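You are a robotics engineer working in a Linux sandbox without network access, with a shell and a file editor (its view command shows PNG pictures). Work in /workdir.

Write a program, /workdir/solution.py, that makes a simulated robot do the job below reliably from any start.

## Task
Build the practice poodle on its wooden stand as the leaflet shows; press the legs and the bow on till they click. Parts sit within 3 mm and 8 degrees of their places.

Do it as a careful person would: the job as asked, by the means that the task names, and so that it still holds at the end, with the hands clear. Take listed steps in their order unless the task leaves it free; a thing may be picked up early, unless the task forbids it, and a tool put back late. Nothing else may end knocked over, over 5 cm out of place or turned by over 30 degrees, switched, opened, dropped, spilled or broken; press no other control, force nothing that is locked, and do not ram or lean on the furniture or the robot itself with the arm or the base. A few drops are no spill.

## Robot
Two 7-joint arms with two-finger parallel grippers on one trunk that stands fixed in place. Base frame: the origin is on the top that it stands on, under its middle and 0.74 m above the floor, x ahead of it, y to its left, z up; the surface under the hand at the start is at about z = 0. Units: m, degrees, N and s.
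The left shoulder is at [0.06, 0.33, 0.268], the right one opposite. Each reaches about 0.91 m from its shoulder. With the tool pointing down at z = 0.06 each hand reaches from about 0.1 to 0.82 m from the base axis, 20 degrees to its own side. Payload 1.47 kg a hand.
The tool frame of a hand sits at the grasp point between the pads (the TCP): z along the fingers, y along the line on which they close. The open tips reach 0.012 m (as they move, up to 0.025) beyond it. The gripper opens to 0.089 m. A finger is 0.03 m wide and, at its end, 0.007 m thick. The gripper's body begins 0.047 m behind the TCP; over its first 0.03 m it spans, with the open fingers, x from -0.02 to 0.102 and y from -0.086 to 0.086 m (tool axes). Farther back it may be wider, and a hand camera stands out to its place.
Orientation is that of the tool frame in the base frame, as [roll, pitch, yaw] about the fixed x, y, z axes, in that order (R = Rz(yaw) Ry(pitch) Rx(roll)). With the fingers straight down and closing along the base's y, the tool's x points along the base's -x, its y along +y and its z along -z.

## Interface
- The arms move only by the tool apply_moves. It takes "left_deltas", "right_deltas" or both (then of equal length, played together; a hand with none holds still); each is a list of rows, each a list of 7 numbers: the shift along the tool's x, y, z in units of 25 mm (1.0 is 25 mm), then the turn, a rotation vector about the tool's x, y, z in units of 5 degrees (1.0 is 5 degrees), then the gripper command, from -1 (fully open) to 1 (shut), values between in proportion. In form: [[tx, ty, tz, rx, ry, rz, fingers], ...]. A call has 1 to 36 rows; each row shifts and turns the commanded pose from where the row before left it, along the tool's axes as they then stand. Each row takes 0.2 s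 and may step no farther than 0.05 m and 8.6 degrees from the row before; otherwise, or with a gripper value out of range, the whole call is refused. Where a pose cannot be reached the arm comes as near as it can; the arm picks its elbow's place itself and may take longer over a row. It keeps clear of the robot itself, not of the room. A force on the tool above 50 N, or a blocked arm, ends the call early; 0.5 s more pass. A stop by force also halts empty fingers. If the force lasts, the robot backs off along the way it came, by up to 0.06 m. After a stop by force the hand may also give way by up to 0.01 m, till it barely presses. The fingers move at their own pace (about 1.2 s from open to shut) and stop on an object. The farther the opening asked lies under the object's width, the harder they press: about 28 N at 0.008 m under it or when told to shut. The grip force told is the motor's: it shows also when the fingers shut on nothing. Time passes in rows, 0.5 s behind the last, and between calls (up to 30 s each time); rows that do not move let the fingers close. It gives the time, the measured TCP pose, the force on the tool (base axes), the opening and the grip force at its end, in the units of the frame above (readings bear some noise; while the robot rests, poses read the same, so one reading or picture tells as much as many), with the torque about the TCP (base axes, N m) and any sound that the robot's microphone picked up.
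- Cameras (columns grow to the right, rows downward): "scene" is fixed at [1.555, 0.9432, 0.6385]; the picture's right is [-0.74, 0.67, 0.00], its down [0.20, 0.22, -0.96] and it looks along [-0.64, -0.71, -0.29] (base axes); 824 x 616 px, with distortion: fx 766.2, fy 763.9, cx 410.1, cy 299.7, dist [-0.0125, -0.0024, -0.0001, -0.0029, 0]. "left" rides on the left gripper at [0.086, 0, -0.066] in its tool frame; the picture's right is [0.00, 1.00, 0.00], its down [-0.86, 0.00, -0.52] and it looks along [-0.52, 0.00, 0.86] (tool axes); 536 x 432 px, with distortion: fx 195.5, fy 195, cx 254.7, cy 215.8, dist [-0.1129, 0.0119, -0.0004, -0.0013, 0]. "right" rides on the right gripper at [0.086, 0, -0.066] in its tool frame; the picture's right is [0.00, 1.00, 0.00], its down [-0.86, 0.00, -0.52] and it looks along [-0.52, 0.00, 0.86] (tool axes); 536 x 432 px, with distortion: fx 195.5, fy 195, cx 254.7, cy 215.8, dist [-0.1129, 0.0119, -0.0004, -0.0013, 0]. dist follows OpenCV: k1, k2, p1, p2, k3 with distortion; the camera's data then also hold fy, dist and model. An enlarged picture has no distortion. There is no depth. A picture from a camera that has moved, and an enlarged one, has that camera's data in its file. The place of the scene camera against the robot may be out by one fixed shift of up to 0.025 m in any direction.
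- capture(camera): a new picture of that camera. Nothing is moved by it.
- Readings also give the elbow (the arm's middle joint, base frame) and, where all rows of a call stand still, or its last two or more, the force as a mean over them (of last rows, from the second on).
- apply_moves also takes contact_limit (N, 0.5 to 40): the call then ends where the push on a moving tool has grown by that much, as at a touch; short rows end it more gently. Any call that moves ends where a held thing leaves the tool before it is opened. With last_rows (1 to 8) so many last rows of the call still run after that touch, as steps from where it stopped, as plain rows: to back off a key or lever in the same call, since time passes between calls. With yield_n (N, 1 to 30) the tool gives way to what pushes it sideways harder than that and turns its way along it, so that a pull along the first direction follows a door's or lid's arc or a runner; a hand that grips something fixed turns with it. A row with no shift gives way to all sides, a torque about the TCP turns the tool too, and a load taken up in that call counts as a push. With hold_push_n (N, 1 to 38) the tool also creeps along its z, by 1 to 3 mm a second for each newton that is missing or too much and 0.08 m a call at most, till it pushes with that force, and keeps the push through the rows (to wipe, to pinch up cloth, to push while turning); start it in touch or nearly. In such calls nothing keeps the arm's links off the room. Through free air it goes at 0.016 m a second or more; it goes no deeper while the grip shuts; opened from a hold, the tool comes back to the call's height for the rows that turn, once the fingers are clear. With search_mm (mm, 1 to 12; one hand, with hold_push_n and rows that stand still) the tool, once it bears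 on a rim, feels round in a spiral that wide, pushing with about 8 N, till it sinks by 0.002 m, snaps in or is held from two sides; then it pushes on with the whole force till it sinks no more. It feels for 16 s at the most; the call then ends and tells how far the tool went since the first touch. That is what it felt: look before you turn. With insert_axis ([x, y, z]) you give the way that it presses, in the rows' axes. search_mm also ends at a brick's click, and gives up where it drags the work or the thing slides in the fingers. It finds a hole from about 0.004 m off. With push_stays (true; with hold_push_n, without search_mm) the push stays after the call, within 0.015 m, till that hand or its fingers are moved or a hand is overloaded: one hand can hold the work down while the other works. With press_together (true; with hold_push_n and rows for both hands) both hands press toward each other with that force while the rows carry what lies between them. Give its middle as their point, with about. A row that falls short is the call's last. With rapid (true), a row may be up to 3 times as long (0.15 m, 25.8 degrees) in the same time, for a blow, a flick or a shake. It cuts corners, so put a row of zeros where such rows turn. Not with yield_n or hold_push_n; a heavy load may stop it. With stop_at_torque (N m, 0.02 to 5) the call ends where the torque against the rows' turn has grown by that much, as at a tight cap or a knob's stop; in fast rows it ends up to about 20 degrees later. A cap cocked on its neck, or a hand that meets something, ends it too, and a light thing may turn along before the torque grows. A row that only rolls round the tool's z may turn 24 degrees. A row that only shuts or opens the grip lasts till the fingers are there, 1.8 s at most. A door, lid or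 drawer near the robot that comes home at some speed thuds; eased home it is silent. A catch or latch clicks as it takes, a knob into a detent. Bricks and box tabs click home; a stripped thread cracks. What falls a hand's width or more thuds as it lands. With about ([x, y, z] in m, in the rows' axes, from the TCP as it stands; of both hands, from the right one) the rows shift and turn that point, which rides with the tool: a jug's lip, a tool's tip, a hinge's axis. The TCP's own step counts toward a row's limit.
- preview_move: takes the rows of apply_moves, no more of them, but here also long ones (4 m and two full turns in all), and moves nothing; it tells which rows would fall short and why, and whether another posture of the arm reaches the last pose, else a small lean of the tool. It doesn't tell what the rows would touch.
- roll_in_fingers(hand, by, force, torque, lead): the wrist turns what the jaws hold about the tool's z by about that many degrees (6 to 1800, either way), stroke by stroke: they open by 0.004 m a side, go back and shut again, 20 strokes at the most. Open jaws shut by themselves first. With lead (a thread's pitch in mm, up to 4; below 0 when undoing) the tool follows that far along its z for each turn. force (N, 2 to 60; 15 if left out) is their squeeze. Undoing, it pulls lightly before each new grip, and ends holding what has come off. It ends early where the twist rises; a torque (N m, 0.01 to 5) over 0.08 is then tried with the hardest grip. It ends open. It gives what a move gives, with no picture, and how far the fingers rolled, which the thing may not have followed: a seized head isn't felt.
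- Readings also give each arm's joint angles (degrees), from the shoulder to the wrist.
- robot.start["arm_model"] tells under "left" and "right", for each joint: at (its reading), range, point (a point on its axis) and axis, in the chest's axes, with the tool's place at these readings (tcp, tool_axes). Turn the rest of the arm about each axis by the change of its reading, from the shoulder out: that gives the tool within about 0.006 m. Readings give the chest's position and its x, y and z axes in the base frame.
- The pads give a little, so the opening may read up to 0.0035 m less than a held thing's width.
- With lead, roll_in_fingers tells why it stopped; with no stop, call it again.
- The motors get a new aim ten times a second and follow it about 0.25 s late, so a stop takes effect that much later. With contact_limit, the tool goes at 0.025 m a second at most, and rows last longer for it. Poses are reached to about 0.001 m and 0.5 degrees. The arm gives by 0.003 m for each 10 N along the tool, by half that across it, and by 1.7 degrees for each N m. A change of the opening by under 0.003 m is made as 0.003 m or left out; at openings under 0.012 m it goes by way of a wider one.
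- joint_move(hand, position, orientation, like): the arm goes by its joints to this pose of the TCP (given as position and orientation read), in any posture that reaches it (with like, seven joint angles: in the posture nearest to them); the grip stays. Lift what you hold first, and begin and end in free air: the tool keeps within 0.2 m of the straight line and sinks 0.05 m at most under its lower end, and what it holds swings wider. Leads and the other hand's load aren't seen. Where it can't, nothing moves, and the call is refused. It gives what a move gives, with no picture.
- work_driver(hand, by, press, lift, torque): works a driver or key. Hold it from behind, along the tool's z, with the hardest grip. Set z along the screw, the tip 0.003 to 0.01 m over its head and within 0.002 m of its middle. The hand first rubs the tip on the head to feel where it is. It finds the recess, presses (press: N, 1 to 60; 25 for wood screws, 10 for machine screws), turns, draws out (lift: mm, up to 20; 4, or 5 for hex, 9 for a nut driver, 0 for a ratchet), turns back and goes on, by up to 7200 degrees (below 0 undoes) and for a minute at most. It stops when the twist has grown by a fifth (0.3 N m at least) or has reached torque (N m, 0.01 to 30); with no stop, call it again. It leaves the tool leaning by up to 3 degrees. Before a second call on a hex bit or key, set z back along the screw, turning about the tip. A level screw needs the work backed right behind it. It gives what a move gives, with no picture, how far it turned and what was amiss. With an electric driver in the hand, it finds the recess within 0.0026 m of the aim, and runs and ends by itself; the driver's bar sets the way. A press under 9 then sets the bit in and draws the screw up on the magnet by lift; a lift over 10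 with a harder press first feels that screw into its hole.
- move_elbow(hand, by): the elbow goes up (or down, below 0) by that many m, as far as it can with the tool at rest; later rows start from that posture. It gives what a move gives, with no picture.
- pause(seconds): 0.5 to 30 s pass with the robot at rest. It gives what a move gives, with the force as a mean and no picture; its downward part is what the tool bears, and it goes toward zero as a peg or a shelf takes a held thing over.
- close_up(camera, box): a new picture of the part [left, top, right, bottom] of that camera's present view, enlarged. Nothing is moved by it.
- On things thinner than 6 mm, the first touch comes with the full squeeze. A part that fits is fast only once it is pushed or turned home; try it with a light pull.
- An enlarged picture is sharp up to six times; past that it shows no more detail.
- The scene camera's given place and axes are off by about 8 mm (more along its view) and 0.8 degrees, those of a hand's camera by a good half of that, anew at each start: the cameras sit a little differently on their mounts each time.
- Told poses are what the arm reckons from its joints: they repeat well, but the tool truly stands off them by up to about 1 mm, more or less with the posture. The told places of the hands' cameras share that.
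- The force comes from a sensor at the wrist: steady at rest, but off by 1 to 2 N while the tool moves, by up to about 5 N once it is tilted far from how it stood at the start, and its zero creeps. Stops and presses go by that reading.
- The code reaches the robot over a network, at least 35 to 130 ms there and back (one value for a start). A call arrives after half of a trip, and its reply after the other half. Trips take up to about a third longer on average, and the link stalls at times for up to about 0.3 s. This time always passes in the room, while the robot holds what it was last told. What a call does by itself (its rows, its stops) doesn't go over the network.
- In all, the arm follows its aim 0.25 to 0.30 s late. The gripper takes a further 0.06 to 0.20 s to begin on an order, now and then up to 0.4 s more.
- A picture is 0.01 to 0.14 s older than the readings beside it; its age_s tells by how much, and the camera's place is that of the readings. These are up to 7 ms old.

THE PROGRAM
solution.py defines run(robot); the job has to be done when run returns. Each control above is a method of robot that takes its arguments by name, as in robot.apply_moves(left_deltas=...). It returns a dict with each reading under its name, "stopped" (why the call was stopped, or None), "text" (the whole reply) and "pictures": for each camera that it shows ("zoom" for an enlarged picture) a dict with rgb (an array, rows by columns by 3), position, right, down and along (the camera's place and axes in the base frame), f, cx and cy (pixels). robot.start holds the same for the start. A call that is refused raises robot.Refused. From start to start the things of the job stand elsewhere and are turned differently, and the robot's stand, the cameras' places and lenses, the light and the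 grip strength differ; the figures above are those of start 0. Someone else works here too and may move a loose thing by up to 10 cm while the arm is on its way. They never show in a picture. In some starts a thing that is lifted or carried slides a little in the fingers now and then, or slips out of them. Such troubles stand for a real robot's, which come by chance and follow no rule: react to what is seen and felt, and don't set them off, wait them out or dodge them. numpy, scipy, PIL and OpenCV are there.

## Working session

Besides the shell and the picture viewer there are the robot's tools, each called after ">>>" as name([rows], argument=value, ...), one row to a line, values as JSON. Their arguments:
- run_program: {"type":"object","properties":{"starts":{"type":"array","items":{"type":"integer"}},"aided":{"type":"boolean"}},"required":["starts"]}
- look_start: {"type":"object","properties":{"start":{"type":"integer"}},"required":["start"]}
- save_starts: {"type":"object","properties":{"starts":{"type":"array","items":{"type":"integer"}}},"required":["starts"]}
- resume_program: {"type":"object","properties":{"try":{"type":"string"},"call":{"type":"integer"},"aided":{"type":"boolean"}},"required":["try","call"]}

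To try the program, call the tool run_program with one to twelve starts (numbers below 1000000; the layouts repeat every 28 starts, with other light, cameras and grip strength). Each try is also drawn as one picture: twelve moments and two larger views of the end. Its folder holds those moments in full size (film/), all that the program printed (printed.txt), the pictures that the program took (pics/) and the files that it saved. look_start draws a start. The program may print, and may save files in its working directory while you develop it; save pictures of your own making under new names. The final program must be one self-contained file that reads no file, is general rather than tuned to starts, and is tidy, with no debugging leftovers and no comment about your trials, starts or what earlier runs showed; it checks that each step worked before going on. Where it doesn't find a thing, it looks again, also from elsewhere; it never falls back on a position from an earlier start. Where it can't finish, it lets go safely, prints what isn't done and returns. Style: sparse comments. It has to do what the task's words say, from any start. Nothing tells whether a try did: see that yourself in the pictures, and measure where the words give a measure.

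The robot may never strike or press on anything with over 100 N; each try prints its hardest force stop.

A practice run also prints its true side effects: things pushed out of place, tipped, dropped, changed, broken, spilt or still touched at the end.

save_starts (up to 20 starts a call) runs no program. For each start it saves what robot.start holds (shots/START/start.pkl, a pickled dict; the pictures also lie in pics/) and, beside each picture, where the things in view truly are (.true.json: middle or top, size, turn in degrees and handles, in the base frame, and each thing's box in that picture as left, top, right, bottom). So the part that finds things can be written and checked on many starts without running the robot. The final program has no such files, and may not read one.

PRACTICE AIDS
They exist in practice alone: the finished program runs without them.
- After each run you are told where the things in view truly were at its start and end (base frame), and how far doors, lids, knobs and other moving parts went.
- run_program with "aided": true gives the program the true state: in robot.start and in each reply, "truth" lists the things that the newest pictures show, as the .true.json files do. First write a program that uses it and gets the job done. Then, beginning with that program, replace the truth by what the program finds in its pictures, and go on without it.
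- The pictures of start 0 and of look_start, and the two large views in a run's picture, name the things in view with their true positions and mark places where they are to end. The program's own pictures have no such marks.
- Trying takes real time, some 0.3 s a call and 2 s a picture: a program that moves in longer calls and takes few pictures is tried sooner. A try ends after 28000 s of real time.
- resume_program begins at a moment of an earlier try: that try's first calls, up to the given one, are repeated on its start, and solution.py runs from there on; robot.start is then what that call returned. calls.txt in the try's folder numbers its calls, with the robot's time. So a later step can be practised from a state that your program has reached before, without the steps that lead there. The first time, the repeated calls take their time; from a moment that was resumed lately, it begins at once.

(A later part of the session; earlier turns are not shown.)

>>> run_program(starts=[5064,5040,6,14], aided=true)

```text
start 5064: the program ran to its end; ended at 12 s after 4 calls; force stops 0; side effects: none; picture: runs/045_start5064/film.png
truly, at the start (base frame, m): poodle stand middle [0.528, 0.018, 0.019], turned 88.0 degrees; ankle pompom middle [0.611, -0.367, 0.018], turned 94.0 degrees; ankle pompom middle [0.608, -0.312, 0.018], turned 94.0 degrees; ankle pompom middle [0.604, -0.257, 0.018], turned 94.0 degrees; ankle pompom middle [0.6, -0.202, 0.018], turned 94.0 degrees; poodle body middle [0.467, -0.311, 0.064], turned 94.0 degrees; hip rosette middle [0.548, -0.371, 0.014], turned 94.0 degrees; hip rosette middle [0.544, -0.311, 0.014], turned 94.0 degrees; poodle tail middle [0.536, -0.207, 0.032], turned 94.0 degrees; tail pompom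 middle [0.541, -0.256, 0.02], turned 94.0 degrees; neck ruff middle [0.622, 0.213, 0.016], turned 91.0 degrees; poodle collar middle [0.583, 0.278, 0.01], turned 11.0 degrees; poodle head middle [0.432, 0.226, 0.041], turned 91.0 degrees; poodle ear middle [0.512, 0.201, 0.025], turned 91.0 degrees; poodle ear middle [0.531, 0.269, 0.025], turned -21.0 degrees; topknot middle [0.43, 0.356, 0.015], turned -5.0 degrees
truly, at the end (base frame, m): poodle stand middle [0.528, 0.018, 0.019], turned 88.0 degrees; ankle pompom middle [0.611, -0.367, 0.018], turned 94.0 degrees; ankle pompom middle [0.608, -0.312, 0.018], turned 94.0 degrees; ankle pompom middle [0.604, -0.257, 0.018], turned 94.0 degrees; ankle pompom middle [0.6, -0.202, 0.018], turned 94.0 degrees; poodle body middle [0.467, -0.311, 0.064], turned 94.0 degrees; hip rosette middle [0.548, -0.371, 0.014], turned 94.0 degrees; hip rosette middle [0.544, -0.311, 0.014], turned 94.0 degrees; poodle tail middle [0.536, -0.207, 0.032], turned 94.0 degrees; tail pompom middle [0.541, -0.256, 0.02], turned 94.0 degrees; neck ruff middle [0.622, 0.213, 0.016], turned 91.0 degrees; poodle collar middle [0.583, 0.278, 0.01], turned 11.0 degrees; poodle head middle [0.432, 0.226, 0.041], turned 91.0 degrees; poodle ear middle [0.512, 0.201, 0.025], turned 91.0 degrees; poodle ear middle [0.531, 0.269, 0.025], turned -21.0 degrees; topknot middle [0.43, 0.356, 0.015], turned -5.0 degrees
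real 11 cpu 0 calls [4, 12.1] pics 0

start 5040: the program ran to its end; ended at 10 s after 4 calls; force stops 0; side effects: none; picture: runs/045_start5040/film.png
truly, at the start (base frame, m): poodle stand middle [0.544, 0.043, 0.019], turned -89.0 degrees; ankle pompom middle [0.532, -0.324, 0.018], turned 85.0 degrees; ankle pompom middle [0.536, -0.269, 0.018], turned 85.0 degrees; ankle pompom middle [0.541, -0.214, 0.018], turned 85.0 degrees; ankle pompom middle [0.545, -0.159, 0.018], turned 85.0 degrees; poodle body middle [0.398, -0.248, 0.064], turned 85.0 degrees; hip rosette middle [0.469, -0.319, 0.014], turned 85.0 degrees; hip rosette middle [0.474, -0.259, 0.014], turned 85.0 degrees; poodle tail middle [0.48, -0.154, 0.032], turned 85.0 degrees; tail pompom middle [0.478, -0.204, 0.02], turned 85.0 degrees; neck ruff middle [0.64, 0.234, 0.016], turned 82.0 degrees; poodle collar middle [0.485, 0.486, 0.006], turned 20.0 degrees; poodle head middle [0.454, 0.275, 0.041], turned 82.0 degrees; poodle ear middle [0.53, 0.239, 0.025], turned 82.0 degrees; poodle ear middle [0.598, 0.303, 0.025], turned 85.0 degrees; topknot middle [0.478, 0.401, 0.015], turned -85.0 degrees
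truly, at the end (base frame, m): poodle stand middle [0.544, 0.043, 0.019], turned -89.0 degrees; ankle pompom middle [0.532, -0.324, 0.018], turned 85.0 degrees; ankle pompom middle [0.536, -0.269, 0.018], turned 85.0 degrees; ankle pompom middle [0.541, -0.214, 0.018], turned 85.0 degrees; ankle pompom middle [0.545, -0.159, 0.018], turned 85.0 degrees; poodle body middle [0.398, -0.248, 0.064], turned 85.0 degrees; hip rosette middle [0.469, -0.319, 0.014], turned 85.0 degrees; hip rosette middle [0.474, -0.259, 0.014], turned 85.0 degrees; poodle tail middle [0.48, -0.154, 0.032], turned 85.0 degrees; tail pompom middle [0.478, -0.204, 0.02], turned 85.0 degrees; neck ruff middle [0.64, 0.234, 0.016], turned 82.0 degrees; poodle collar middle [0.485, 0.486, 0.006], turned 20.0 degrees; poodle head middle [0.454, 0.275, 0.041], turned 82.0 degrees; poodle ear middle [0.53, 0.239, 0.025], turned 82.0 degrees; poodle ear middle [0.598, 0.303, 0.025], turned 85.0 degrees; topknot middle [0.478, 0.401, 0.015], turned -85.0 degrees
real 9 cpu 0 calls [4, 9.7] pics 0

start 6: the program ran to its end; ended at 10 s after 4 calls; force stops 0; side effects: none; picture: runs/045_start6/film.png
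truly, at the start (base frame, m): poodle stand middle [0.411, 0.02, 0.019], turned 128.0 degrees; ankle pompom middle [0.728, -0.222, 0.018], turned 132.0 degrees; ankle pompom middle [0.691, -0.181, 0.018], turned 132.0 degrees; ankle pompom middle [0.655, -0.14, 0.018], turned 132.0 degrees; ankle pompom middle [0.618, -0.099, 0.018], turned 132.0 degrees; poodle body middle [0.581, -0.267, 0.064], turned 132.0 degrees; hip rosette middle [0.681, -0.264, 0.014], turned 132.0 degrees; hip rosette middle [0.641, -0.22, 0.014], turned 132.0 degrees; poodle tail middle [0.57, -0.143, 0.032], turned 132.0 degrees; tail pompom middle [0.605, -0.179, 0.02], turned 132.0 degrees; neck ruff middle [0.372, 0.241, 0.016], turned 131.0 degrees; poodle collar middle [0.172, 0.356, 0.006], turned -9.0 degrees; poodle head middle [0.218, 0.128, 0.041], turned 131.0 degrees; poodle ear middle [0.296, 0.161, 0.025], turned 131.0 degrees; poodle ear middle [0.296, 0.244, 0.025], turned 41.0 degrees; topknot middle [0.158, 0.217, 0.015], turned 72.0 degrees
truly, at the end (base frame, m): poodle stand middle [0.411, 0.02, 0.019], turned 128.0 degrees; ankle pompom middle [0.728, -0.222, 0.018], turned 132.0 degrees; ankle pompom middle [0.691, -0.181, 0.018], turned 132.0 degrees; ankle pompom middle [0.655, -0.14, 0.018], turned 132.0 degrees; ankle pompom middle [0.618, -0.099, 0.018], turned 132.0 degrees; poodle body middle [0.581, -0.267, 0.064], turned 132.0 degrees; hip rosette middle [0.681, -0.264, 0.014], turned 132.0 degrees; hip rosette middle [0.641, -0.22, 0.014], turned 132.0 degrees; poodle tail middle [0.57, -0.143, 0.032], turned 132.0 degrees; tail pompom middle [0.605, -0.179, 0.02], turned 132.0 degrees; neck ruff middle [0.372, 0.241, 0.016], turned 131.0 degrees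; poodle collar middle [0.172, 0.356, 0.006], turned -9.0 degrees; poodle head middle [0.218, 0.128, 0.041], turned 131.0 degrees; poodle ear middle [0.296, 0.161, 0.025], turned 131.0 degrees; poodle ear middle [0.296, 0.244, 0.025], turned 41.0 degrees; topknot middle [0.158, 0.217, 0.015], turned 72.0 degrees
real 10 cpu 0 calls [4, 10.3] pics 0

start 14: the program ran to its end; ended at 11 s after 4 calls; force stops 0; side effects: none; picture: runs/045_start14/film.png
truly, at the start (base frame, m): poodle stand middle [0.451, 0.076, 0.019], turned 93.0 degrees; ankle pompom middle [0.543, -0.292, 0.018], turned 92.0 degrees; ankle pompom middle [0.542, -0.237, 0.018], turned 92.0 degrees; ankle pompom middle [0.54, -0.182, 0.018], turned 92.0 degrees; ankle pompom middle [0.538, -0.128, 0.018], turned 92.0 degrees; poodle body middle [0.402, -0.232, 0.064], turned 92.0 degrees; hip rosette middle [0.48, -0.294, 0.014], turned 92.0 degrees; hip rosette middle [0.479, -0.234, 0.014], turned 92.0 degrees; poodle tail middle [0.474, -0.129, 0.032], turned 92.0 degrees; tail pompom middle [0.477, -0.179, 0.02], turned 92.0 degrees; neck ruff middle [0.552, 0.294, 0.016], turned 94.0 degrees; poodle collar middle [0.529, 0.448, 0.01], turned 40.0 degrees; poodle head middle [0.362, 0.298, 0.041], turned 94.0 degrees; poodle ear middle [0.443, 0.277, 0.025], turned 94.0 degrees; poodle ear middle [0.479, 0.37, 0.025], turned -127.0 degrees; topknot middle [0.363, 0.417, 0.015], turned -13.0 degrees
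truly, at the end (base frame, m): poodle stand middle [0.451, 0.076, 0.019], turned 93.0 degrees; ankle pompom middle [0.543, -0.292, 0.018], turned 92.0 degrees; ankle pompom middle [0.542, -0.237, 0.018], turned 92.0 degrees; ankle pompom middle [0.54, -0.182, 0.018], turned 92.0 degrees; ankle pompom middle [0.538, -0.128, 0.018], turned 92.0 degrees; poodle body middle [0.402, -0.232, 0.064], turned 92.0 degrees; hip rosette middle [0.48, -0.294, 0.014], turned 92.0 degrees; hip rosette middle [0.479, -0.234, 0.014], turned 92.0 degrees; poodle tail middle [0.474, -0.129, 0.032], turned 92.0 degrees; tail pompom middle [0.477, -0.179, 0.02], turned 92.0 degrees; neck ruff middle [0.552, 0.294, 0.016], turned 94.0 degrees; poodle collar middle [0.529, 0.448, 0.01], turned 40.0 degrees; poodle head middle [0.362, 0.298, 0.041], turned 94.0 degrees; poodle ear middle [0.443, 0.277, 0.025], turned 94.0 degrees; poodle ear middle [0.479, 0.37, 0.025], turned -127.0 degrees; topknot middle [0.363, 0.417, 0.015], turned -13.0 degrees
real 10 cpu 0 calls [4, 11.0] pics 0
```

```bash
cd /workdir && for d in runs/045_*; do echo $d; sed -n 2,5p $d/log.txt | sed -E 's/ +/ /g; s/F \[[^]]*\]//' | cut -c1-150; done; python dev/build.py
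```

```text
runs/045_start14
[2 5] r joint 0 [ 514.1 -330.3 356. ] [-179.1, -4.8, 168.8]  w 89.0 0.0 [-26, 0, 25, 95, 0, 89, -169] 
[3 9] r joint 0 [ 467.9 -220.3 242.6] [179.9, 21.1, 15.2]  w 89.0 0.0 [11, 8, 3, 103, 0, 90, 0] 
[4 11] r joint 0 [ 479.5 -330.1 420.2] [179.9, -10.1, 0.1]  w 89.0 0.0 [-20, -18, 16, 106, 6, 81, -5] 
runs/045_start5040
[2 5] r joint 0 [ 487. -172.8 356. ] [-176.5, -3.6, 157.8]  w 88.9 0.1 [97, 0, -78, 94, 0, 90, -138] 
[3 8] r joint 0 [ 468.7 -221. 242.5] [180.0, 20.9, 15.1]  w 88.9 0.1 [16, 7, -1, 103, 0, 89, 0] 
[4 10] r joint 0 [ 480. -329.9 419.7] [179.8, -10.0, 0.0]  w 88.9 0.0 [-20, -18, 16, 106, 5, 81, -4] 
runs/045_start5064
[2 6] r joint 0 [ 514.5 -309.9 355.4] [-176.6, -4.0, 143.1]  w 88.8 0.0 [100, -2, -96, 94, -2, 90, -138] 
[3 10] r joint 0 [ 468.6 -221.3 242.8] [179.9, 20.8, 14.9]  w 88.8 0.0 [15, 7, 0, 103, 0, 89, 0] 
[4 12] r joint 0 [ 479.7 -330.1 420.5] [179.9, -10.0, -0.2]  w 88.8 0.0 [-20, -18, 16, 105, 5, 82, -4] 
runs/045_start6
[2 5] r joint 0 [ 395.6 -636.5 355.9] [176.9, -3.6, -179.9]  w 88.9 0.1 [-43, 0, 1, 95, 0, 89, 137] 
[3 9] r joint 0 [ 468.5 -220.1 242.8] [-179.9, 21.0, 15.1]  w 88.9 0.0 [12, 8, 2, 103, 0, 89, 0] 
[4 10] r joint 0 [ 480.1 -330.2 420. ] [180.0, -10.1, 0.1]  w 88.9 0.1 [-20, -18, 16, 105, 6, 81, -5] 
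1684 lines
```

```bash
cd /workdir && grep -n "def unwind" -A32 src/d_arm.py && cat dev/x2.py && cat dev/build.py
```

```text
197:    def unwind(self):
198-        """Stands the upper arm upright before turning it, so that the elbow doesn't sweep along the wall."""
199-        first, *_, last = self.joints
200-        upright = first, 0, self.azimuth(self.p) * self.model["axis"][0][2] - first, 95, 0, 90, last
201-        self.pass_through([upright, (15, 8, 0, 103, 0, 90, 0)])
202-
203-    def joint_move(self, p, R, joints):
204-        roll, yaw = np.arctan2(R[2, 1], R[2, 2]), np.arctan2(R[1, 0], R[0, 0])
205-        if abs(R[2, 0]) > 1 - 1e-9:
206-            roll, yaw = 0.0, np.arctan2(-R[0, 1], R[1, 1])
207-        orientation = np.degrees([roll, -np.arcsin(np.clip(R[2, 0], -1, 1)), yaw])
208-        self.read(self.call("joint_move", hand=self.side, position=(p / 1000).tolist(),
209-                            orientation=orientation.tolist(), like=joints.tolist()))
210-        self.aim = p, R
211-
212-    def check_arrival(self):
213-        if self.stopped or np.linalg.norm(self.p - self.aim[0]) > 6:
214-            self.aim = self.p, self.R
215-            raise Failed(self.stopped or f"the {self.side} arm fell short")
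216-
217-    def grip(self, opening):
218-        self.opening = float(np.clip(opening, 0, OPEN))
219-        self.play([self.row()])
220-        self.width_gripped = self.width
221-
222-    @property
223-    def holding(self):
224-        """Whether the fingers still have the part by the place where they took it."""
225-        return self.gripping and self.width > 0.75 * self.width_gripped
226-
227-    def pixels(self, points, p, R):
228-        """Where the points show in the camera's plain picture, with the tool in this pose."""
229-        eye = self.camera + self.camera_axes @ self.mount[:3]
import sys; sys.path.insert(0,'/workdir/dev')
from lib import *
rows=[]
for d in glob.glob('shots/*'):
    n=int(d.split('/')[1])
    class R0: start=pickle.load(open(d+'/start.pkl','rb'))
    a=Arm(R0,'right'); W=[a.joints]; a.pass_through=W.extend; a.unwind(); g=a.posture(*a.station); W.append(g)
    def lobe(q):
        _,_,ax,pts=a.forward(np.array(q,float)); s=-np.sign(a.forward(np.zeros(7))[2][3][1])
        return pts[3]+ax[3]*(ax[3]@(pts[2]-pts[3]))+s*95*ax[3]
    def worst(way):
        L=np.array([lobe(q) for q in way]); F=[a.forward(q) for q in way]
        return min((L@toward(90+t)).min()-min(L[0]@toward(90+t),L[-1]@toward(90+t)) for t in (-9,0,9)), min(lowest(f[0],f[1],hand_boxes(89)) for f in F)-lowest(*F[0][:2],hand_boxes(89)), min((f[0]+f[1]@a.camera)[1] for f in F)
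    rows.append([n,n%28,*lobe(a.joints),*worst(np.linspace(a.joints,g,30)),*worst(np.vstack([np.linspace(p,q,15) for p,q in zip(W,W[1:])]))])
np.set_printoptions(precision=0); r=np.array(rows); print(r[np.argsort(r[:,5])[:10]]); print(r[np.argsort(r[:,8])[:6]]); print(r[np.argsort(r[:,9])[:3]]); print(r[np.argsort(r[:,10])[:5]])
import glob,sys,re,base64,pickle
src=''.join(open(f).read() for f in sorted(glob.glob('/workdir/src/[a-z]_*.py')))
if 'final' in sys.argv:
    src=re.sub(r'(?m)^ *(dbg|mark|snap)\(.*\n','',src)
else:
    for a in sys.argv[1:]:
        if a.endswith('.pkl'):
            raw=open(a,'rb').read(); print('resume at call',pickle.loads(raw)['call'])
            src+='''
def restore(robot):
    import base64
    d=_pk.loads(base64.b64decode(%r)); b=Builder.__new__(Builder); T=lambda t:Thing(KINDS[t[0]],t[1],t[2])
    init=Arm.__init__
    def fake(a,r,side): a.__dict__.update(d['arms'][side]); a.robot=r; a.heard=''; a.gripping=False; a.station=at_height(a.shoulder+[420,0,0],420),tool_axes(0,10)
    Arm.__init__=fake; b.__init__(robot)
    b.stand=T(d['stand']); b.loose=[T(t) for t in d['loose']]; b.trays={k:Tray(**t) for k,t in d['trays'].items()}; b.done=d['done']; _N[0]=d['call']; b.last=d['last']; b.busy=b.arms.get(d['busy'])
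    return b
def run(robot):
    b=restore(robot); b.build(); b.park()
'''%base64.b64encode(raw)
        if a.endswith('.py'): src+='\n'+open(a).read()
    src+=open('/workdir/dev/debug.py').read()
open('/workdir/solution.py','w').write(src); compile(src,'s','exec'); print(len(src.splitlines()),'lines')
```

```bash
cd /workdir && sed -i 's/(15, 8, 0, 103, 0, 90, 0)/(15, 8, 0, 85, 0, 77, 0)/' src/d_arm.py && python dev/build.py && python dev/x2.py
```

```text
1684 lines
[[5064.   24.  213. -576.  385.  -25.    0. -330.    0.   -2. -330.]
 [5075.    7.  144. -394.  562.  -18.    0. -330.  -23.    0. -330.]
 [5015.    3.  134. -395.  564.  -18.    0. -330.  -23.    0. -330.]
 [   7.    7.  137. -393.  564.  -18.    0. -330.  -23.    0. -330.]
 [5006.   22.  122. -418.  562.  -17.    0. -330.   -6.    0. -330.]
 [5073.    5.  129. -401.  565.  -16.    0. -330.  -17.    0. -330.]
 [5040.    0.  180. -510.  494.  -15.    0. -330.    0.    0. -330.]
 [   0.    0.  122. -426.  559.  -15.    0. -330.   -0.    0. -330.]
 [5044.    4.  128. -440.  553.  -13.    0. -330.    0.    0. -330.]
 [5063.   23.  109. -417.  564.  -12.    0. -330.   -5.    0. -330.]]
[[5047.    7.  191. -386.  546.  -12.    0. -330.  -23.    0. -330.]
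 [5075.    7.  144. -394.  562.  -18.    0. -330.  -23.    0. -330.]
 [   7.    7.  137. -393.  564.  -18.    0. -330.  -23.    0. -330.]
 [5015.    3.  134. -395.  564.  -18.    0. -330.  -23.    0. -330.]
 [5073.    5.  129. -401.  565.  -16.    0. -330.  -17.    0. -330.]
 [5006.   22.  122. -418.  562.  -17.    0. -330.   -6.    0. -330.]]
[[5064.   24.  213. -576.  385.  -25.    0. -330.    0.   -2. -330.]
 [5061.   21.  158. -552.  465.   -4.    0. -331.    0.   -1. -331.]
 [5030.   18.  103. -572.  461.    0.    0. -331.    0.    0. -331.]]
[[   6.    6.   62. -461.  552.    0.    0. -678.    0.    0. -678.]
 [5055.   15.   81. -530.  507.    0.    0. -331.    0.    0. -331.]
 [5053.   13.   87. -508.  524.    0.    0. -331.    0.    0. -331.]
 [5061.   21.  158. -552.  465.   -4.    0. -331.    0.   -1. -331.]
 [5042.    2.  117. -469.  542.   -3.    0. -331.   -0.    0. -331.]]
```

```bash
cd /workdir && python dev/build.py final && awk 'length>120' solution.py; grep -n "dbg\|mark(\|snap(\|open(\|pickle\|imwrite" solution.py; sed -n 1,520p solution.py
```

```text
1615 lines
"""Builds the practice poodle on its stand, in the order of the leaflet.

Lengths are in millimetres and angles in degrees; the robot's metres are converted where they come in or go out.
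"""
from contextlib import suppress
from dataclasses import dataclass, field, replace
from functools import cached_property, lru_cache
from itertools import permutations, product

import cv2
import numpy as np
from scipy.optimize import least_squares
from scipy.spatial import ConvexHull
from scipy.spatial.distance import cdist
from scipy.spatial.transform import Rotation

UP = np.array([0.0, 0.0, 1.0])


class Failed(Exception):
    """A step did not work out."""


TROUBLES = Failed, ValueError, cv2.error


def turn(axis, degrees):
    return cv2.Rodrigues(np.eye(3)["xyz".index(axis)] * np.radians(degrees))[0]


def toward(degrees):
    return turn("z", degrees)[:, 0]


def bearing(v):
    return float(np.degrees(np.arctan2(v[1], v[0])))


def wrap(degrees):
    return (degrees + 180) % 360 - 180


def apart(a, b):
    return float(np.hypot(a[0] - b[0], a[1] - b[1]))


def unit(v):
    return v / max(np.linalg.norm(v), 1e-9)


def at_height(p, z):
    return np.array([p[0], p[1], z], float)


def rotvec(R):
    return Rotation.from_matrix(R).as_rotvec(degrees=True)


def rotation(vector):
    return cv2.Rodrigues(np.radians(np.asarray(vector, float)))[0]


def tool_axes(heading, lean=0.0):
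    """Fingers down with the camera toward heading; a positive lean lifts the camera."""
    return turn("z", heading) @ np.diag([1.0, -1.0, -1.0]) @ turn("y", lean)


# ---------------------------------------------------------------- shapes

@dataclass
class Piece:
    """A convex piece of a shape. A flat face shows only from the side given by facing."""
    points: np.ndarray
    coloured: bool = True
    facing: int = 0


def circles(profile, x=0.0, y=0.0):
    a = np.linspace(0, 2 * np.pi, 32, endpoint=False)
    return np.vstack([np.c_[x + r * np.cos(a), y + r * np.sin(a), np.full(32, h)] for r, h in profile])


def lump(*profile, x=0.0, y=0.0, coloured=True):
    return [Piece(circles(profile, x, y), coloured)]


def face(r, h, x=0.0, y=0.0, coloured=False, facing=1):
    return [Piece(circles([(r, h)], x, y), coloured, facing)]


def block(half_x, half_y, low, high, x=0.0, coloured=False):
    corners = [(x + i * half_x, j * half_y, h) for i in (-1, 1) for j in (-1, 1) for h in (low, high)]
    return [Piece(np.array(corners, float), coloured)]


def pin(r, low, top, x=0.0, y=0.0):
    return (lump((r, low), (r, top - 1.2), x=x, y=y, coloured=False)
            + lump((r, top - 1.2), (r - 1.2, top), x=x, y=y, coloured=False) + face(r - 1.2, top, x, y))


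def barrel(h, *profile, coloured):
    return [Piece(circles(profile)[:, [2, 0, 1]] + h * UP, coloured)]


def wing(side):
    outline = [(5, 5.6, 5), (5, 10.6, 5), (20, 0.8, 6.3), (18, 19.3, 6.3), (23.5, 10, 6.3)]
    return [Piece(np.array([(s * t, side * y, h) for y, h, t in outline for s in (-1, 1)], float))]


LEG_PLACES = [(48, 20), (-48, 20), (48, -20), (-48, -20)]
HIP_PLACES = [(-38.2, 15.5), (-38.2, -15.5)]
EAR_PLACES = [(0, 34), (0, -34)]
TAIL_X, NECK_X = -71.3, 52.0
ARM_BASE = [(81 if z < 140 else 70, z) for z in range(0, 341, 12)]
TRAY_FLOOR, TRAY_RIM = 4.0, 14.0
TRAY_PEGS = {"left": [(-20, -15, 14), (-20, -70, 14), (-100, -58, 14), (-100, -62, 14)],
             "right": [(-20, 85, 14), *((110, y, 18) for y in (-80, -25, 30, 85))]}

STAND = block(100, 60, 0, 18, coloured=True) + sum((pin(4, 18, 38, x, y) for x, y in LEG_PLACES), [])
LEG_TOP = face(8, 84, coloured=True) + pin(4, 85, 97)
LEG = lump((12.5, 0), (13.5, 5), (13.2, 10), (11, 15.5)) + lump((8, 15.5), (8, 84)) + LEG_TOP
TAIL_TOP = face(6.3, 42, coloured=True) + pin(3, 42, 55)
TAIL = lump((6.5, 0), (6.5, 41)) + TAIL_TOP
HIP_PINS = [face(10.5, 63, x, y) + pin(3, 63, 74, x, y) for x, y in HIP_PLACES]
TAIL_PIN = face(7, 61, TAIL_X) + pin(3, 61, 76, TAIL_X)
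NECK_TOP = face(10, 104, NECK_X) + block(6, 4, 105, 119, NECK_X) + block(4.8, 2.8, 120, 120, NECK_X)
TORSO = (sum((lump((8, 0), (9.5, 10), (9.5, 25), x=x, y=y, coloured=False) for x, y in LEG_PLACES), [])
         + barrel(38, (8, -77), (19, -67), (24, -45), (21, -10), coloured=False)
         + barrel(38, (24, -10), (29, 10), (30, 45), (22, 70), (8, 79), coloured=True))
BODY = (TORSO + sum(HIP_PINS, TAIL_PIN) + face(16, 69, NECK_X)
        + lump((10, 69), (10, 104), x=NECK_X, coloured=False) + NECK_TOP)
EAR_PINS = [pin(3, 4, 22, x, y) for x, y in EAR_PLACES]
HEAD_PIN = pin(3, 40, 73)
HEAD = (sum(EAR_PINS, block(4, 38.5, 0, 4)) + barrel(17, (11.5, 15), (10, 33), (7.3, 49), coloured=False)
        + barrel(17, (4.8, 49), (4.8, 52), (2, 54), coloured=False)
        + lump((15, 1), (21, 9), (22.8, 20), (21, 31), (14, 40)) + face(13, 40) + HEAD_PIN)
ANKLE = lump((14.3, 0), (18.1, 5), (19.1, 13.5), (18, 22), (14.1, 27)) + face(8.7, 26.5)
BALL = lump((8.5, 0), (15.7, 4), (18.6, 12.6), (18.5, 19), (14.8, 28), (7.5, 32))
ROSETTE = lump((11, 0), (15.3, 2.5), (15.6, 10), (12.1, 17), (6.5, 20))
RUFF = lump((21.5, 0), (28.7, 5.4), (29.8, 11.5), (28.2, 17.6), (21.6, 23)) + face(19, 23) + face(10.6, 22.5)
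TOPKNOT = lump((16.5, 0), (23.7, 5.4), (24.5, 11), (23, 16.6), (16.7, 22)) + face(14, 22) + face(3.5, 21.5)
COLLAR = lump((16.5, 0), (16.5, 10.5)) + face(12, 11, coloured=True) + face(10.5, 9.5)
EAR = lump((9, 0), (12.5, 5), (13.1, 13), (12.6, 23), (9.6, 35), (6.2, 41))
BOW = (lump((6.7, 0), (6.7, 14), (5, 16)) + wing(1) + wing(-1) + face(3.3, 0, facing=-1))


def skin(corners, spacing):
    """Points spread over the convex hull of the corners."""
    a, b, c = corners[ConvexHull(corners, qhull_options="QJ").simplices].transpose(1, 0, 2)
    areas = np.linalg.norm(np.cross(b - a, c - a), axis=1) / 2
    random = np.random.default_rng(0)
    picked = random.choice(len(areas), int(6 * areas.sum() / spacing ** 2) + 1, p=areas / areas.sum())
    u, v, w = random.dirichlet([1, 1, 1], len(picked)).T[..., None]
    points = np.vstack([corners, u * a[picked] + v * b[picked] + w * c[picked]])
    return points[np.unique(np.floor(points / spacing), axis=0, return_index=True)[1]]


@dataclass(eq=False)
class Kind:
    """A kind of part, with mark as its sharpest feature.

    It is put on held across width at one of the heights in grips; spare gives more (x, height, width) to shift it by.
    """
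    name: str
    shape: list
    colour: str
    mark: list = None
    side: str = "right"
    width: float = 0.0
    grips: tuple = ()
    round: bool = True
    reversible: bool = False
    grain: float = 1.25
    spare: tuple = ()

    @cached_property
    def points(self):
        return np.vstack([skin(piece.points, 3.0) for piece in self.shape])

    @cached_property
    def height(self):
        return max(piece.points[:, 2].max() for piece in self.shape)

    @cached_property
    def radius(self):
        return float(np.hypot(*self.points[:, :2].T).max())

    @cached_property
    def size(self):
        return max(self.radius, self.height / 2)

    @cached_property
    def rest(self):
        """How the part is turned when it rests on a flat surface."""
        return turn("y", 90 * (self.name == "bow"))


KINDS = {kind.name: kind for kind in (
    Kind("stand", STAND, "wood", round=False),
    Kind("leg", LEG, "tan", LEG_TOP, "right", 16, (56,), spare=((0, 36, 16), (0, 74, 16), (0, 8, 27))),
    Kind("ankle pompom", ANKLE, "pink", ANKLE[-1:], "right", 34, (17, 13.5), reversible=True),
    Kind("body", BODY, "fur", sum(HIP_PINS, TAIL_PIN) + NECK_TOP, "right", 56, (34,), round=False, grain=3,
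         spare=((NECK_X, 90, 20),)),
    Kind("hip rosette", ROSETTE, "fur", None, "right", 27, (9,)),
    Kind("tail", TAIL, "tan", TAIL_TOP, "right", 13, (28,), spare=((0, 14, 13),)),
    Kind("tail pompom", BALL, "pink", None, "right", 33, (13, 17)),
    Kind("neck ruff", RUFF, "fur", RUFF[-1:], "left", 55, (10, 17), reversible=True),
    Kind("collar", COLLAR, "blue", COLLAR, "left", 33, (8.5, 5.5), reversible=True),
    Kind("head", HEAD, "fur", sum(EAR_PINS, pin(3, 62, 73)), "left", 6, (50, 60), round=False, grain=2,
         spare=((0, 22, 42),)),
    Kind("ear", EAR, "pink", None, "left", 22, (14, 22)),
    Kind("topknot", TOPKNOT, "fur", TOPKNOT[-1:], "left", 45, (10, 17), reversible=True),
    Kind("bow", BOW, "red", BOW, "left", 47, (10,), round=False, grain=1.5),
)}


@dataclass
class Step:
    """Where a part goes, in the stand's frame (x toward the head), and the peg that it goes over."""
    kind: Kind
    seat: tuple
    peg: list
    clicks: bool = False

    @property
    def points(self):
        return np.vstack([piece.points for piece in self.peg])

    @property
    def rise(self):
        """How far the peg stands above the seat."""
        return self.points[:, 2].max() - self.seat[2]


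def shifted(shape, *offset):
    return [replace(piece, points=piece.points + offset) for piece in shape]


STEPS = [
    *(Step(KINDS["leg"], (x, y, 18), pin(4, 18, 38, x, y), clicks=True) for x, y in LEG_PLACES),
    *(Step(KINDS["ankle pompom"], (x, y, 34), shifted(LEG_TOP, x, y, 18)) for x, y in LEG_PLACES),
    Step(KINDS["body"], (0, 0, 103), sum((shifted(LEG_TOP, x, y, 18) for x, y in LEG_PLACES if x < 0), [])),
    *(Step(KINDS["hip rosette"], (x, y, 166), shifted(peg, 0, 0, 103)) for (x, y), peg in zip(HIP_PLACES, HIP_PINS)),
    Step(KINDS["tail"], (TAIL_X, 0, 164), shifted(TAIL_PIN, 0, 0, 103)),
    Step(KINDS["tail pompom"], (TAIL_X, 0, 206), shifted(TAIL_TOP, TAIL_X, 0, 164)),
    Step(KINDS["neck ruff"], (NECK_X, 0, 172), shifted(NECK_TOP, 0, 0, 103)),
    Step(KINDS["collar"], (NECK_X, 0, 195), shifted(NECK_TOP, 0, 0, 103)),
    Step(KINDS["head"], (NECK_X, 0, 208), shifted(NECK_TOP, 0, 0, 103)),
    *(Step(KINDS["ear"], (NECK_X, y, 212), shifted(peg, NECK_X, 0, 208)) for (_, y), peg in zip(EAR_PLACES, EAR_PINS)),
    Step(KINDS["topknot"], (NECK_X, 0, 248), shifted(HEAD_PIN, NECK_X, 0, 208)),
    Step(KINDS["bow"], (NECK_X, 0, 270), face(4, 270, NECK_X) + pin(3, 268, 281, NECK_X), clicks=True),
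]


@dataclass(eq=False)
class Thing:
    """A part with the pose of its own frame: the origin in the middle of its underside, z along its hole."""
    kind: Kind
    p: np.ndarray
    R: np.ndarray = field(default_factory=lambda: np.eye(3))
    score: float = 0.0

    def point(self, x, y, h):
        return self.p + self.R @ [x, y, h]

    @property
    def middle(self):
        return self.point(0, 0, self.kind.height / 2)

    @property
    def yaw(self):
        return bearing(self.R[:, 0])

    @property
    def points(self):
        return self.p + self.kind.points @ self.R.T

    @property
    def upward(self):
        """Where the side points that is on top when the part rests."""
        return self.R @ self.kind.rest[2]

    @property
    def tilt(self):
        return float(np.degrees(np.arccos(np.clip(self.upward[2], -1, 1))))

    def righted(self, tilt=0.0):
        """The part turned back toward the way it rests, till so much tilt is left."""
        return self.turned(toward(bearing(self.upward) - 90) * (self.tilt - tilt))

    def raised(self, by):
        return replace(self, p=self.p + by * UP)

    def lowered(self, floor):
        return self.raised(floor - self.points[:, 2].min())

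    def twins(self):
        """The poses in which the part is as good as in this one."""
        if not self.kind.round:
            return [replace(self, R=self.R @ turn("z", yaw)) for yaw in (0, 180)[:1 + (self.kind.name == "bow")]]
        poses = [self, self.turned(180 * self.R[:, 0])] if self.kind.reversible and self.tilt > 45 else [self]
        return [replace(t, R=t.R @ turn("z", bearing(t.R[2]) + yaw)) for t in poses for yaw in range(0, 360, 15)]

    def turned(self, vector):
        R = rotation(vector)
        return replace(self, p=self.middle + R @ (self.p - self.middle), R=R @ self.R)


# ---------------------------------------------------------------- seeing

INKS = [tuple(255 * ((code >> bit) & 1) for bit in range(4)) for code in (1, 2, 4, 8, 3, 12, 5, 10, 6, 9)]


def blur(image, sigma):
    return cv2.GaussianBlur(image, (0, 0), sigma)


def above(value, level, softness):
    return np.clip((value - level) / (2 * softness) + 0.5, 0, 1)


def gradients(image):
    gx, gy = (cv2.Sobel(image, cv2.CV_32F, i, 1 - i, scale=0.125) for i in (1, 0))
    ones = np.ones((1, 1 if image.ndim == 2 else image.shape[2]), np.float32)
    return [cv2.transform(m, ones) for m in (gx * gx, gx * gy, gy * gy)]


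def edges(image, noise):
    """Edge directions as doubled angles, of about unit length on any clear edge whatever its contrast."""
    xx, xy, yy = gradients(blur(image, 1.0))
    scale = (np.sqrt(xx + yy) + 1e-6) * (1.5 * np.sqrt(blur(xx + yy, 2.5)) + noise)
    return np.dstack([(xx - yy) / scale, 2 * xy / scale])


def off_line(points, a, b):
    """How near the points come to the line through a and b."""
    return np.linalg.norm(np.cross(points - a, unit(b - a)), axis=1).min()


def summit(a, b, c):
    return float(np.clip(0.5 * (a - c) / min(a - 2 * b + c, -1e-9), -1, 1))


class View:
    """A picture without distortion, with the camera's pose put right by mount and its colours by white."""

    def __init__(self, picture, mount, white):
        self.rgb, self.white = picture["rgb"], white
        self.f, self.centre = picture["f"], np.array([picture["cx"], picture["cy"]])
        u, _, vt = np.linalg.svd(np.array([picture["right"], picture["down"], picture["along"]]).T)
        self.told = np.array(picture["position"]) * 1000, u @ vt
        self.layers = {}
        self.remount(mount)

    def remount(self, mount):
        position, axes = self.told
        self.eye, self.axes = position + axes @ mount[:3], axes @ rotation(mount[3:])

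    def pixel(self, points):
        q = (points - self.eye) @ self.axes
        return q[..., :2] / np.maximum(q[..., 2:], 1.0) * self.f + self.centre

    def shows(self, point, margin=0):
        uv = self.pixel(point)
        return bool((uv > margin).all() and (uv < np.array(self.rgb.shape[1::-1]) - margin).all())

    def hides(self, thing, point):
        """Whether the line of sight to the point goes through the thing."""
        return off_line(thing.points, self.eye, point) < 2

    def onto(self, points, z):
        rays = points - self.eye
        return self.eye + rays * (z - self.eye[2]) / np.minimum(rays[..., 2:], -1.0)

    @cached_property
    def tones(self):
        r, g, b = cv2.split(np.log(self.rgb.astype(np.float32) * np.float32(200 / self.white) + 8))
        return np.dstack([(r + g + b) / 3 - np.float32(np.log(208)), r - g, b - g])

    def colour(self, name):
        light, red, blue = cv2.split(blur(self.tones, 1.0))
        if name == "pink":
            return above(red, 0.2, 0.07) * above(blue - 0.25 * red, 0, 0.05)
        if name == "red":
            return above(red, 0.5, 0.12) * above(0.25 * red - blue, 0, 0.05) * above(blue + 0.3 * red, 0, 0.05)
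        if name == "blue":
            return above(blue, 0.28, 0.07) * above(-red, 0.2, 0.07)
        if name == "tray":
            return above(blue - red, 0.1, 0.05) * above(-light, 0.25, 0.1)
        if name == "wood":
            return above(red - blue, 0.03, 0.06) * above(-light, 0.25, 0.12)
        plain = above(red - blue, -0.1, 0.05) * (1 - self.colour("pink")) * above(-red, -0.5, 0.1)
        if name == "tan":
            return plain * above(red - blue, 0.04, 0.08)
        if name == "lit tan":
            return plain * above(red - blue, 0.05, 0.05) * above(light, -0.3, 0.12)
        xx, xy, yy = (blur(t, 2.0) for t in gradients(blur(self.tones[..., 0], 0.8)))
        rough = np.sqrt(np.maximum(xx + yy - np.hypot(xx - yy, 2 * xy), 0) / 2)
        return plain * above(rough, 0.008, 0.004)

    def patch(self, layer, middle, half, grain):
        """The layer as it falls on the level plane through middle, 2 * half + 1 cells of grain mm wide."""
        spread = grain * self.f / max(float((middle - self.eye) @ self.axes[:, 2]), 1.0)
        sigma = round(min(0.4 * spread, 6.0) * 2) / 2 if spread > 1.5 else 0
        if (layer, sigma) not in self.layers:
            image = self.tones if layer == "tones" else self.colour(layer)
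            self.layers[layer, sigma] = blur(image, sigma) if sigma else image
        corner = middle - [half * grain, half * grain, 0] - self.eye
        lens = np.array([[self.f, 0, self.centre[0]], [0, self.f, self.centre[1]], [0, 0, 1]])
        warp = lens @ self.axes.T @ np.c_[[grain, 0, 0], [0, grain, 0], corner]
        border = cv2.BORDER_REPLICATE if layer == "tones" else cv2.BORDER_CONSTANT
        return cv2.warpPerspective(self.layers[layer, sigma], warp, (2 * half + 1,) * 2, borderMode=border,
                                   flags=cv2.INTER_LINEAR | cv2.WARP_INVERSE_MAP)

    def stencil(self, thing, shape, grain):
        """How the shape would look from here: its middle and half width, its edges, its coloured and whole area."""
        side = np.sign(thing.R[:, 2] @ (self.eye - thing.p))
        pieces = [piece for piece in shape if piece.facing in (0, side)]
        clouds = [thing.p + piece.points @ thing.R.T for piece in pieces]
        points = np.vstack(clouds)
        middle = (points.min(0) + points.max(0)) / 2
        half = min(int(np.abs(self.onto(points, middle[2]) - middle).max() / grain) + 8, 500)
        size = 2 * half + 1
        drawing, area = np.zeros((3 * size, 3 * size, 4), np.uint8), np.zeros((3 * size, 3 * size, 2), np.uint8)
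        for i, (piece, cloud) in enumerate(zip(pieces, clouds)):
            cells = (self.onto(cloud, middle[2]) - middle)[:, :2] / grain + half
            hull = cv2.convexHull(np.rint((3 * cells + 1) * 16).astype(np.int32))
            cv2.fillConvexPoly(drawing, hull, INKS[i % len(INKS)], shift=4)
            cv2.fillConvexPoly(area, hull, (255 * piece.coloured, 255), shift=4)
        drawing, area = (np.float32(cv2.resize(m, (size, size), interpolation=cv2.INTER_AREA)) for m in (drawing, area))
        return middle, half, edges(drawing, 3.0), *cv2.split(area / 255)

    def scores(self, thing, reach, grain, shape=None):
        middle, half, lines, area, whole = self.stencil(thing, shape or thing.kind.shape, grain)
        wide = half + int(np.ceil(reach / grain)) + 1
        seen = edges(self.patch("tones", middle, wide, grain) * np.float32([1, 1.5, 1.5]), 0.012)
        score = cv2.matchTemplate(seen, lines, cv2.TM_CCORR) / (lines ** 2).sum()
        if shape is None:
            around = np.maximum(blur(whole, 6.0) - blur(whole, 2.0), 0)
            mask = area / (area.sum() + 1e-6) - around / (around.sum() + 1e-6)
            colour = "lit tan" if thing.kind.colour == "tan" and thing.tilt > 60 else thing.kind.colour
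            tint = cv2.matchTemplate(self.patch(colour, middle, wide, grain), mask, cv2.TM_CCORR)
            score = 0.6 * score + 0.4 * tint
        return score

    def match(self, thing, reach, grain, shape=None):
        """The thing slid level by up to reach to where it fits best; with shape, by those edges alone."""
        score = self.scores(thing, reach, grain, shape)
        _, best, _, (i, j) = cv2.minMaxLoc(score[1:-1, 1:-1])
        cells = [i + summit(*score[j + 1, i:i + 3]), j + summit(*score[j:j + 3, i + 1])]
        shift = (np.array(cells) + 1 - len(score) // 2) * grain
        return replace(thing, p=thing.p + [*shift, 0], score=best)

    def match_yaw(self, thing, step, grain, shape=None):
        """Climbs to the yaw that fits best."""
        def tried(degrees):
            return self.match(thing.turned(degrees * UP), 4 * grain, grain, shape)

        fits = {k: tried(k * step) for k in (-1, 0, 1)}
        for _ in range(8):
            best = max(fits, key=lambda k: fits[k].score)
            missing = {best - 1, best + 1} - set(fits)
            if not missing:
                return tried((best + summit(*(fits[best + k].score for k in (-1, 0, 1)))) * step)
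            fits.update({k: tried(k * step) for k in missing})
        return best_of(fits.values())

    def details(self, thing):
        """Above 0 if a round part's ends show as they should from here, below 0 if they don't."""
        kind, merit = thing.kind, 0.0
        top = thing.point(0, 0, kind.height)
        over, under = thing.R[:, 2] @ unit(self.eye - top), thing.R[:, 2] @ unit(thing.p - self.eye)
        if kind.round and not kind.reversible and under > 0.3:
            hole = self.match(thing, 5, 0.4, face(3.1, 0, facing=0))
            merit += 2 * under * (hole.score - 0.4 - 0.03 * apart(hole.p, thing.p))
        if kind.colour == "tan" and self.shows(top):
            merit += self.match(thing, 3, 0.5, kind.mark).score - 0.3
        elif not kind.mark and over > 0.3:
            light = self.patch("tones", top, 20, 0.5)[..., 0]
            rough = np.abs(light - blur(light, 1.0))
            merit += over * (0.75 - min(rough[14:27, 14:27].mean() / (rough.mean() + 1e-6), 1))
        return merit

    def scan(self, model, centre, reach, grain, yaws=(0,), most=6):
        """The best places within reach of centre for a thing that lies like the model."""
        tall = np.ptp((model.kind.points @ model.R.T)[:, 2])
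        tiles = int(np.ceil(reach * tall / (5 * grain * self.eye[2])))
        offsets = (np.arange(tiles) * 2 + 1 - tiles) * reach / tiles
        peaks = []
        for dx, dy, yaw in product(offsets, offsets, yaws):
            guess = model.turned(yaw * UP)
            guess.p = guess.p + at_height(centre - guess.middle, 0) + [dx, dy, 0]
            score = self.scores(guess, reach / tiles, grain)
            for j, i in np.argwhere((score == cv2.dilate(score, np.ones((9, 9)))) & (score > 0.15)):
                shift = np.array([i - len(score) // 2, j - len(score) // 2, 0]) * grain
                peaks.append(replace(guess, p=guess.p + shift, score=float(score[j, i])))
        found = [self.match(peak, 4 * grain, grain) for peak in distinct(peaks, most)]
        if len(yaws) > 1:
            return distinct([self.match_yaw(thing, (yaws[1] - yaws[0]) / 3, grain) for thing in found], most)
        return distinct([self.match(thing, 2 * grain, grain) for thing in found], most)


def best_of(things):
    return max(things, key=lambda thing: thing.score)


def distinct(things, most):
    kept = []
    for thing in sorted(things, key=lambda t: -t.score):
        if len(kept) < most and all(apart(thing.middle, t.middle) > max(thing.kind.radius, 15) for t in kept):
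            kept.append(thing)
    return kept


def triangulate(views, thing, reach, grain):
    """The thing moved to where all the views agree that it is."""
    fits = [view.match(thing, reach, grain) for view in views]
    rays = [unit(fit.middle - view.eye) for view, fit in zip(views, fits)]
    across = [np.eye(3) - np.outer(ray, ray) for ray in rays]
    weighted = [max(fit.score, 0.05) ** 3 * a for a, fit in zip(across, fits)]
```

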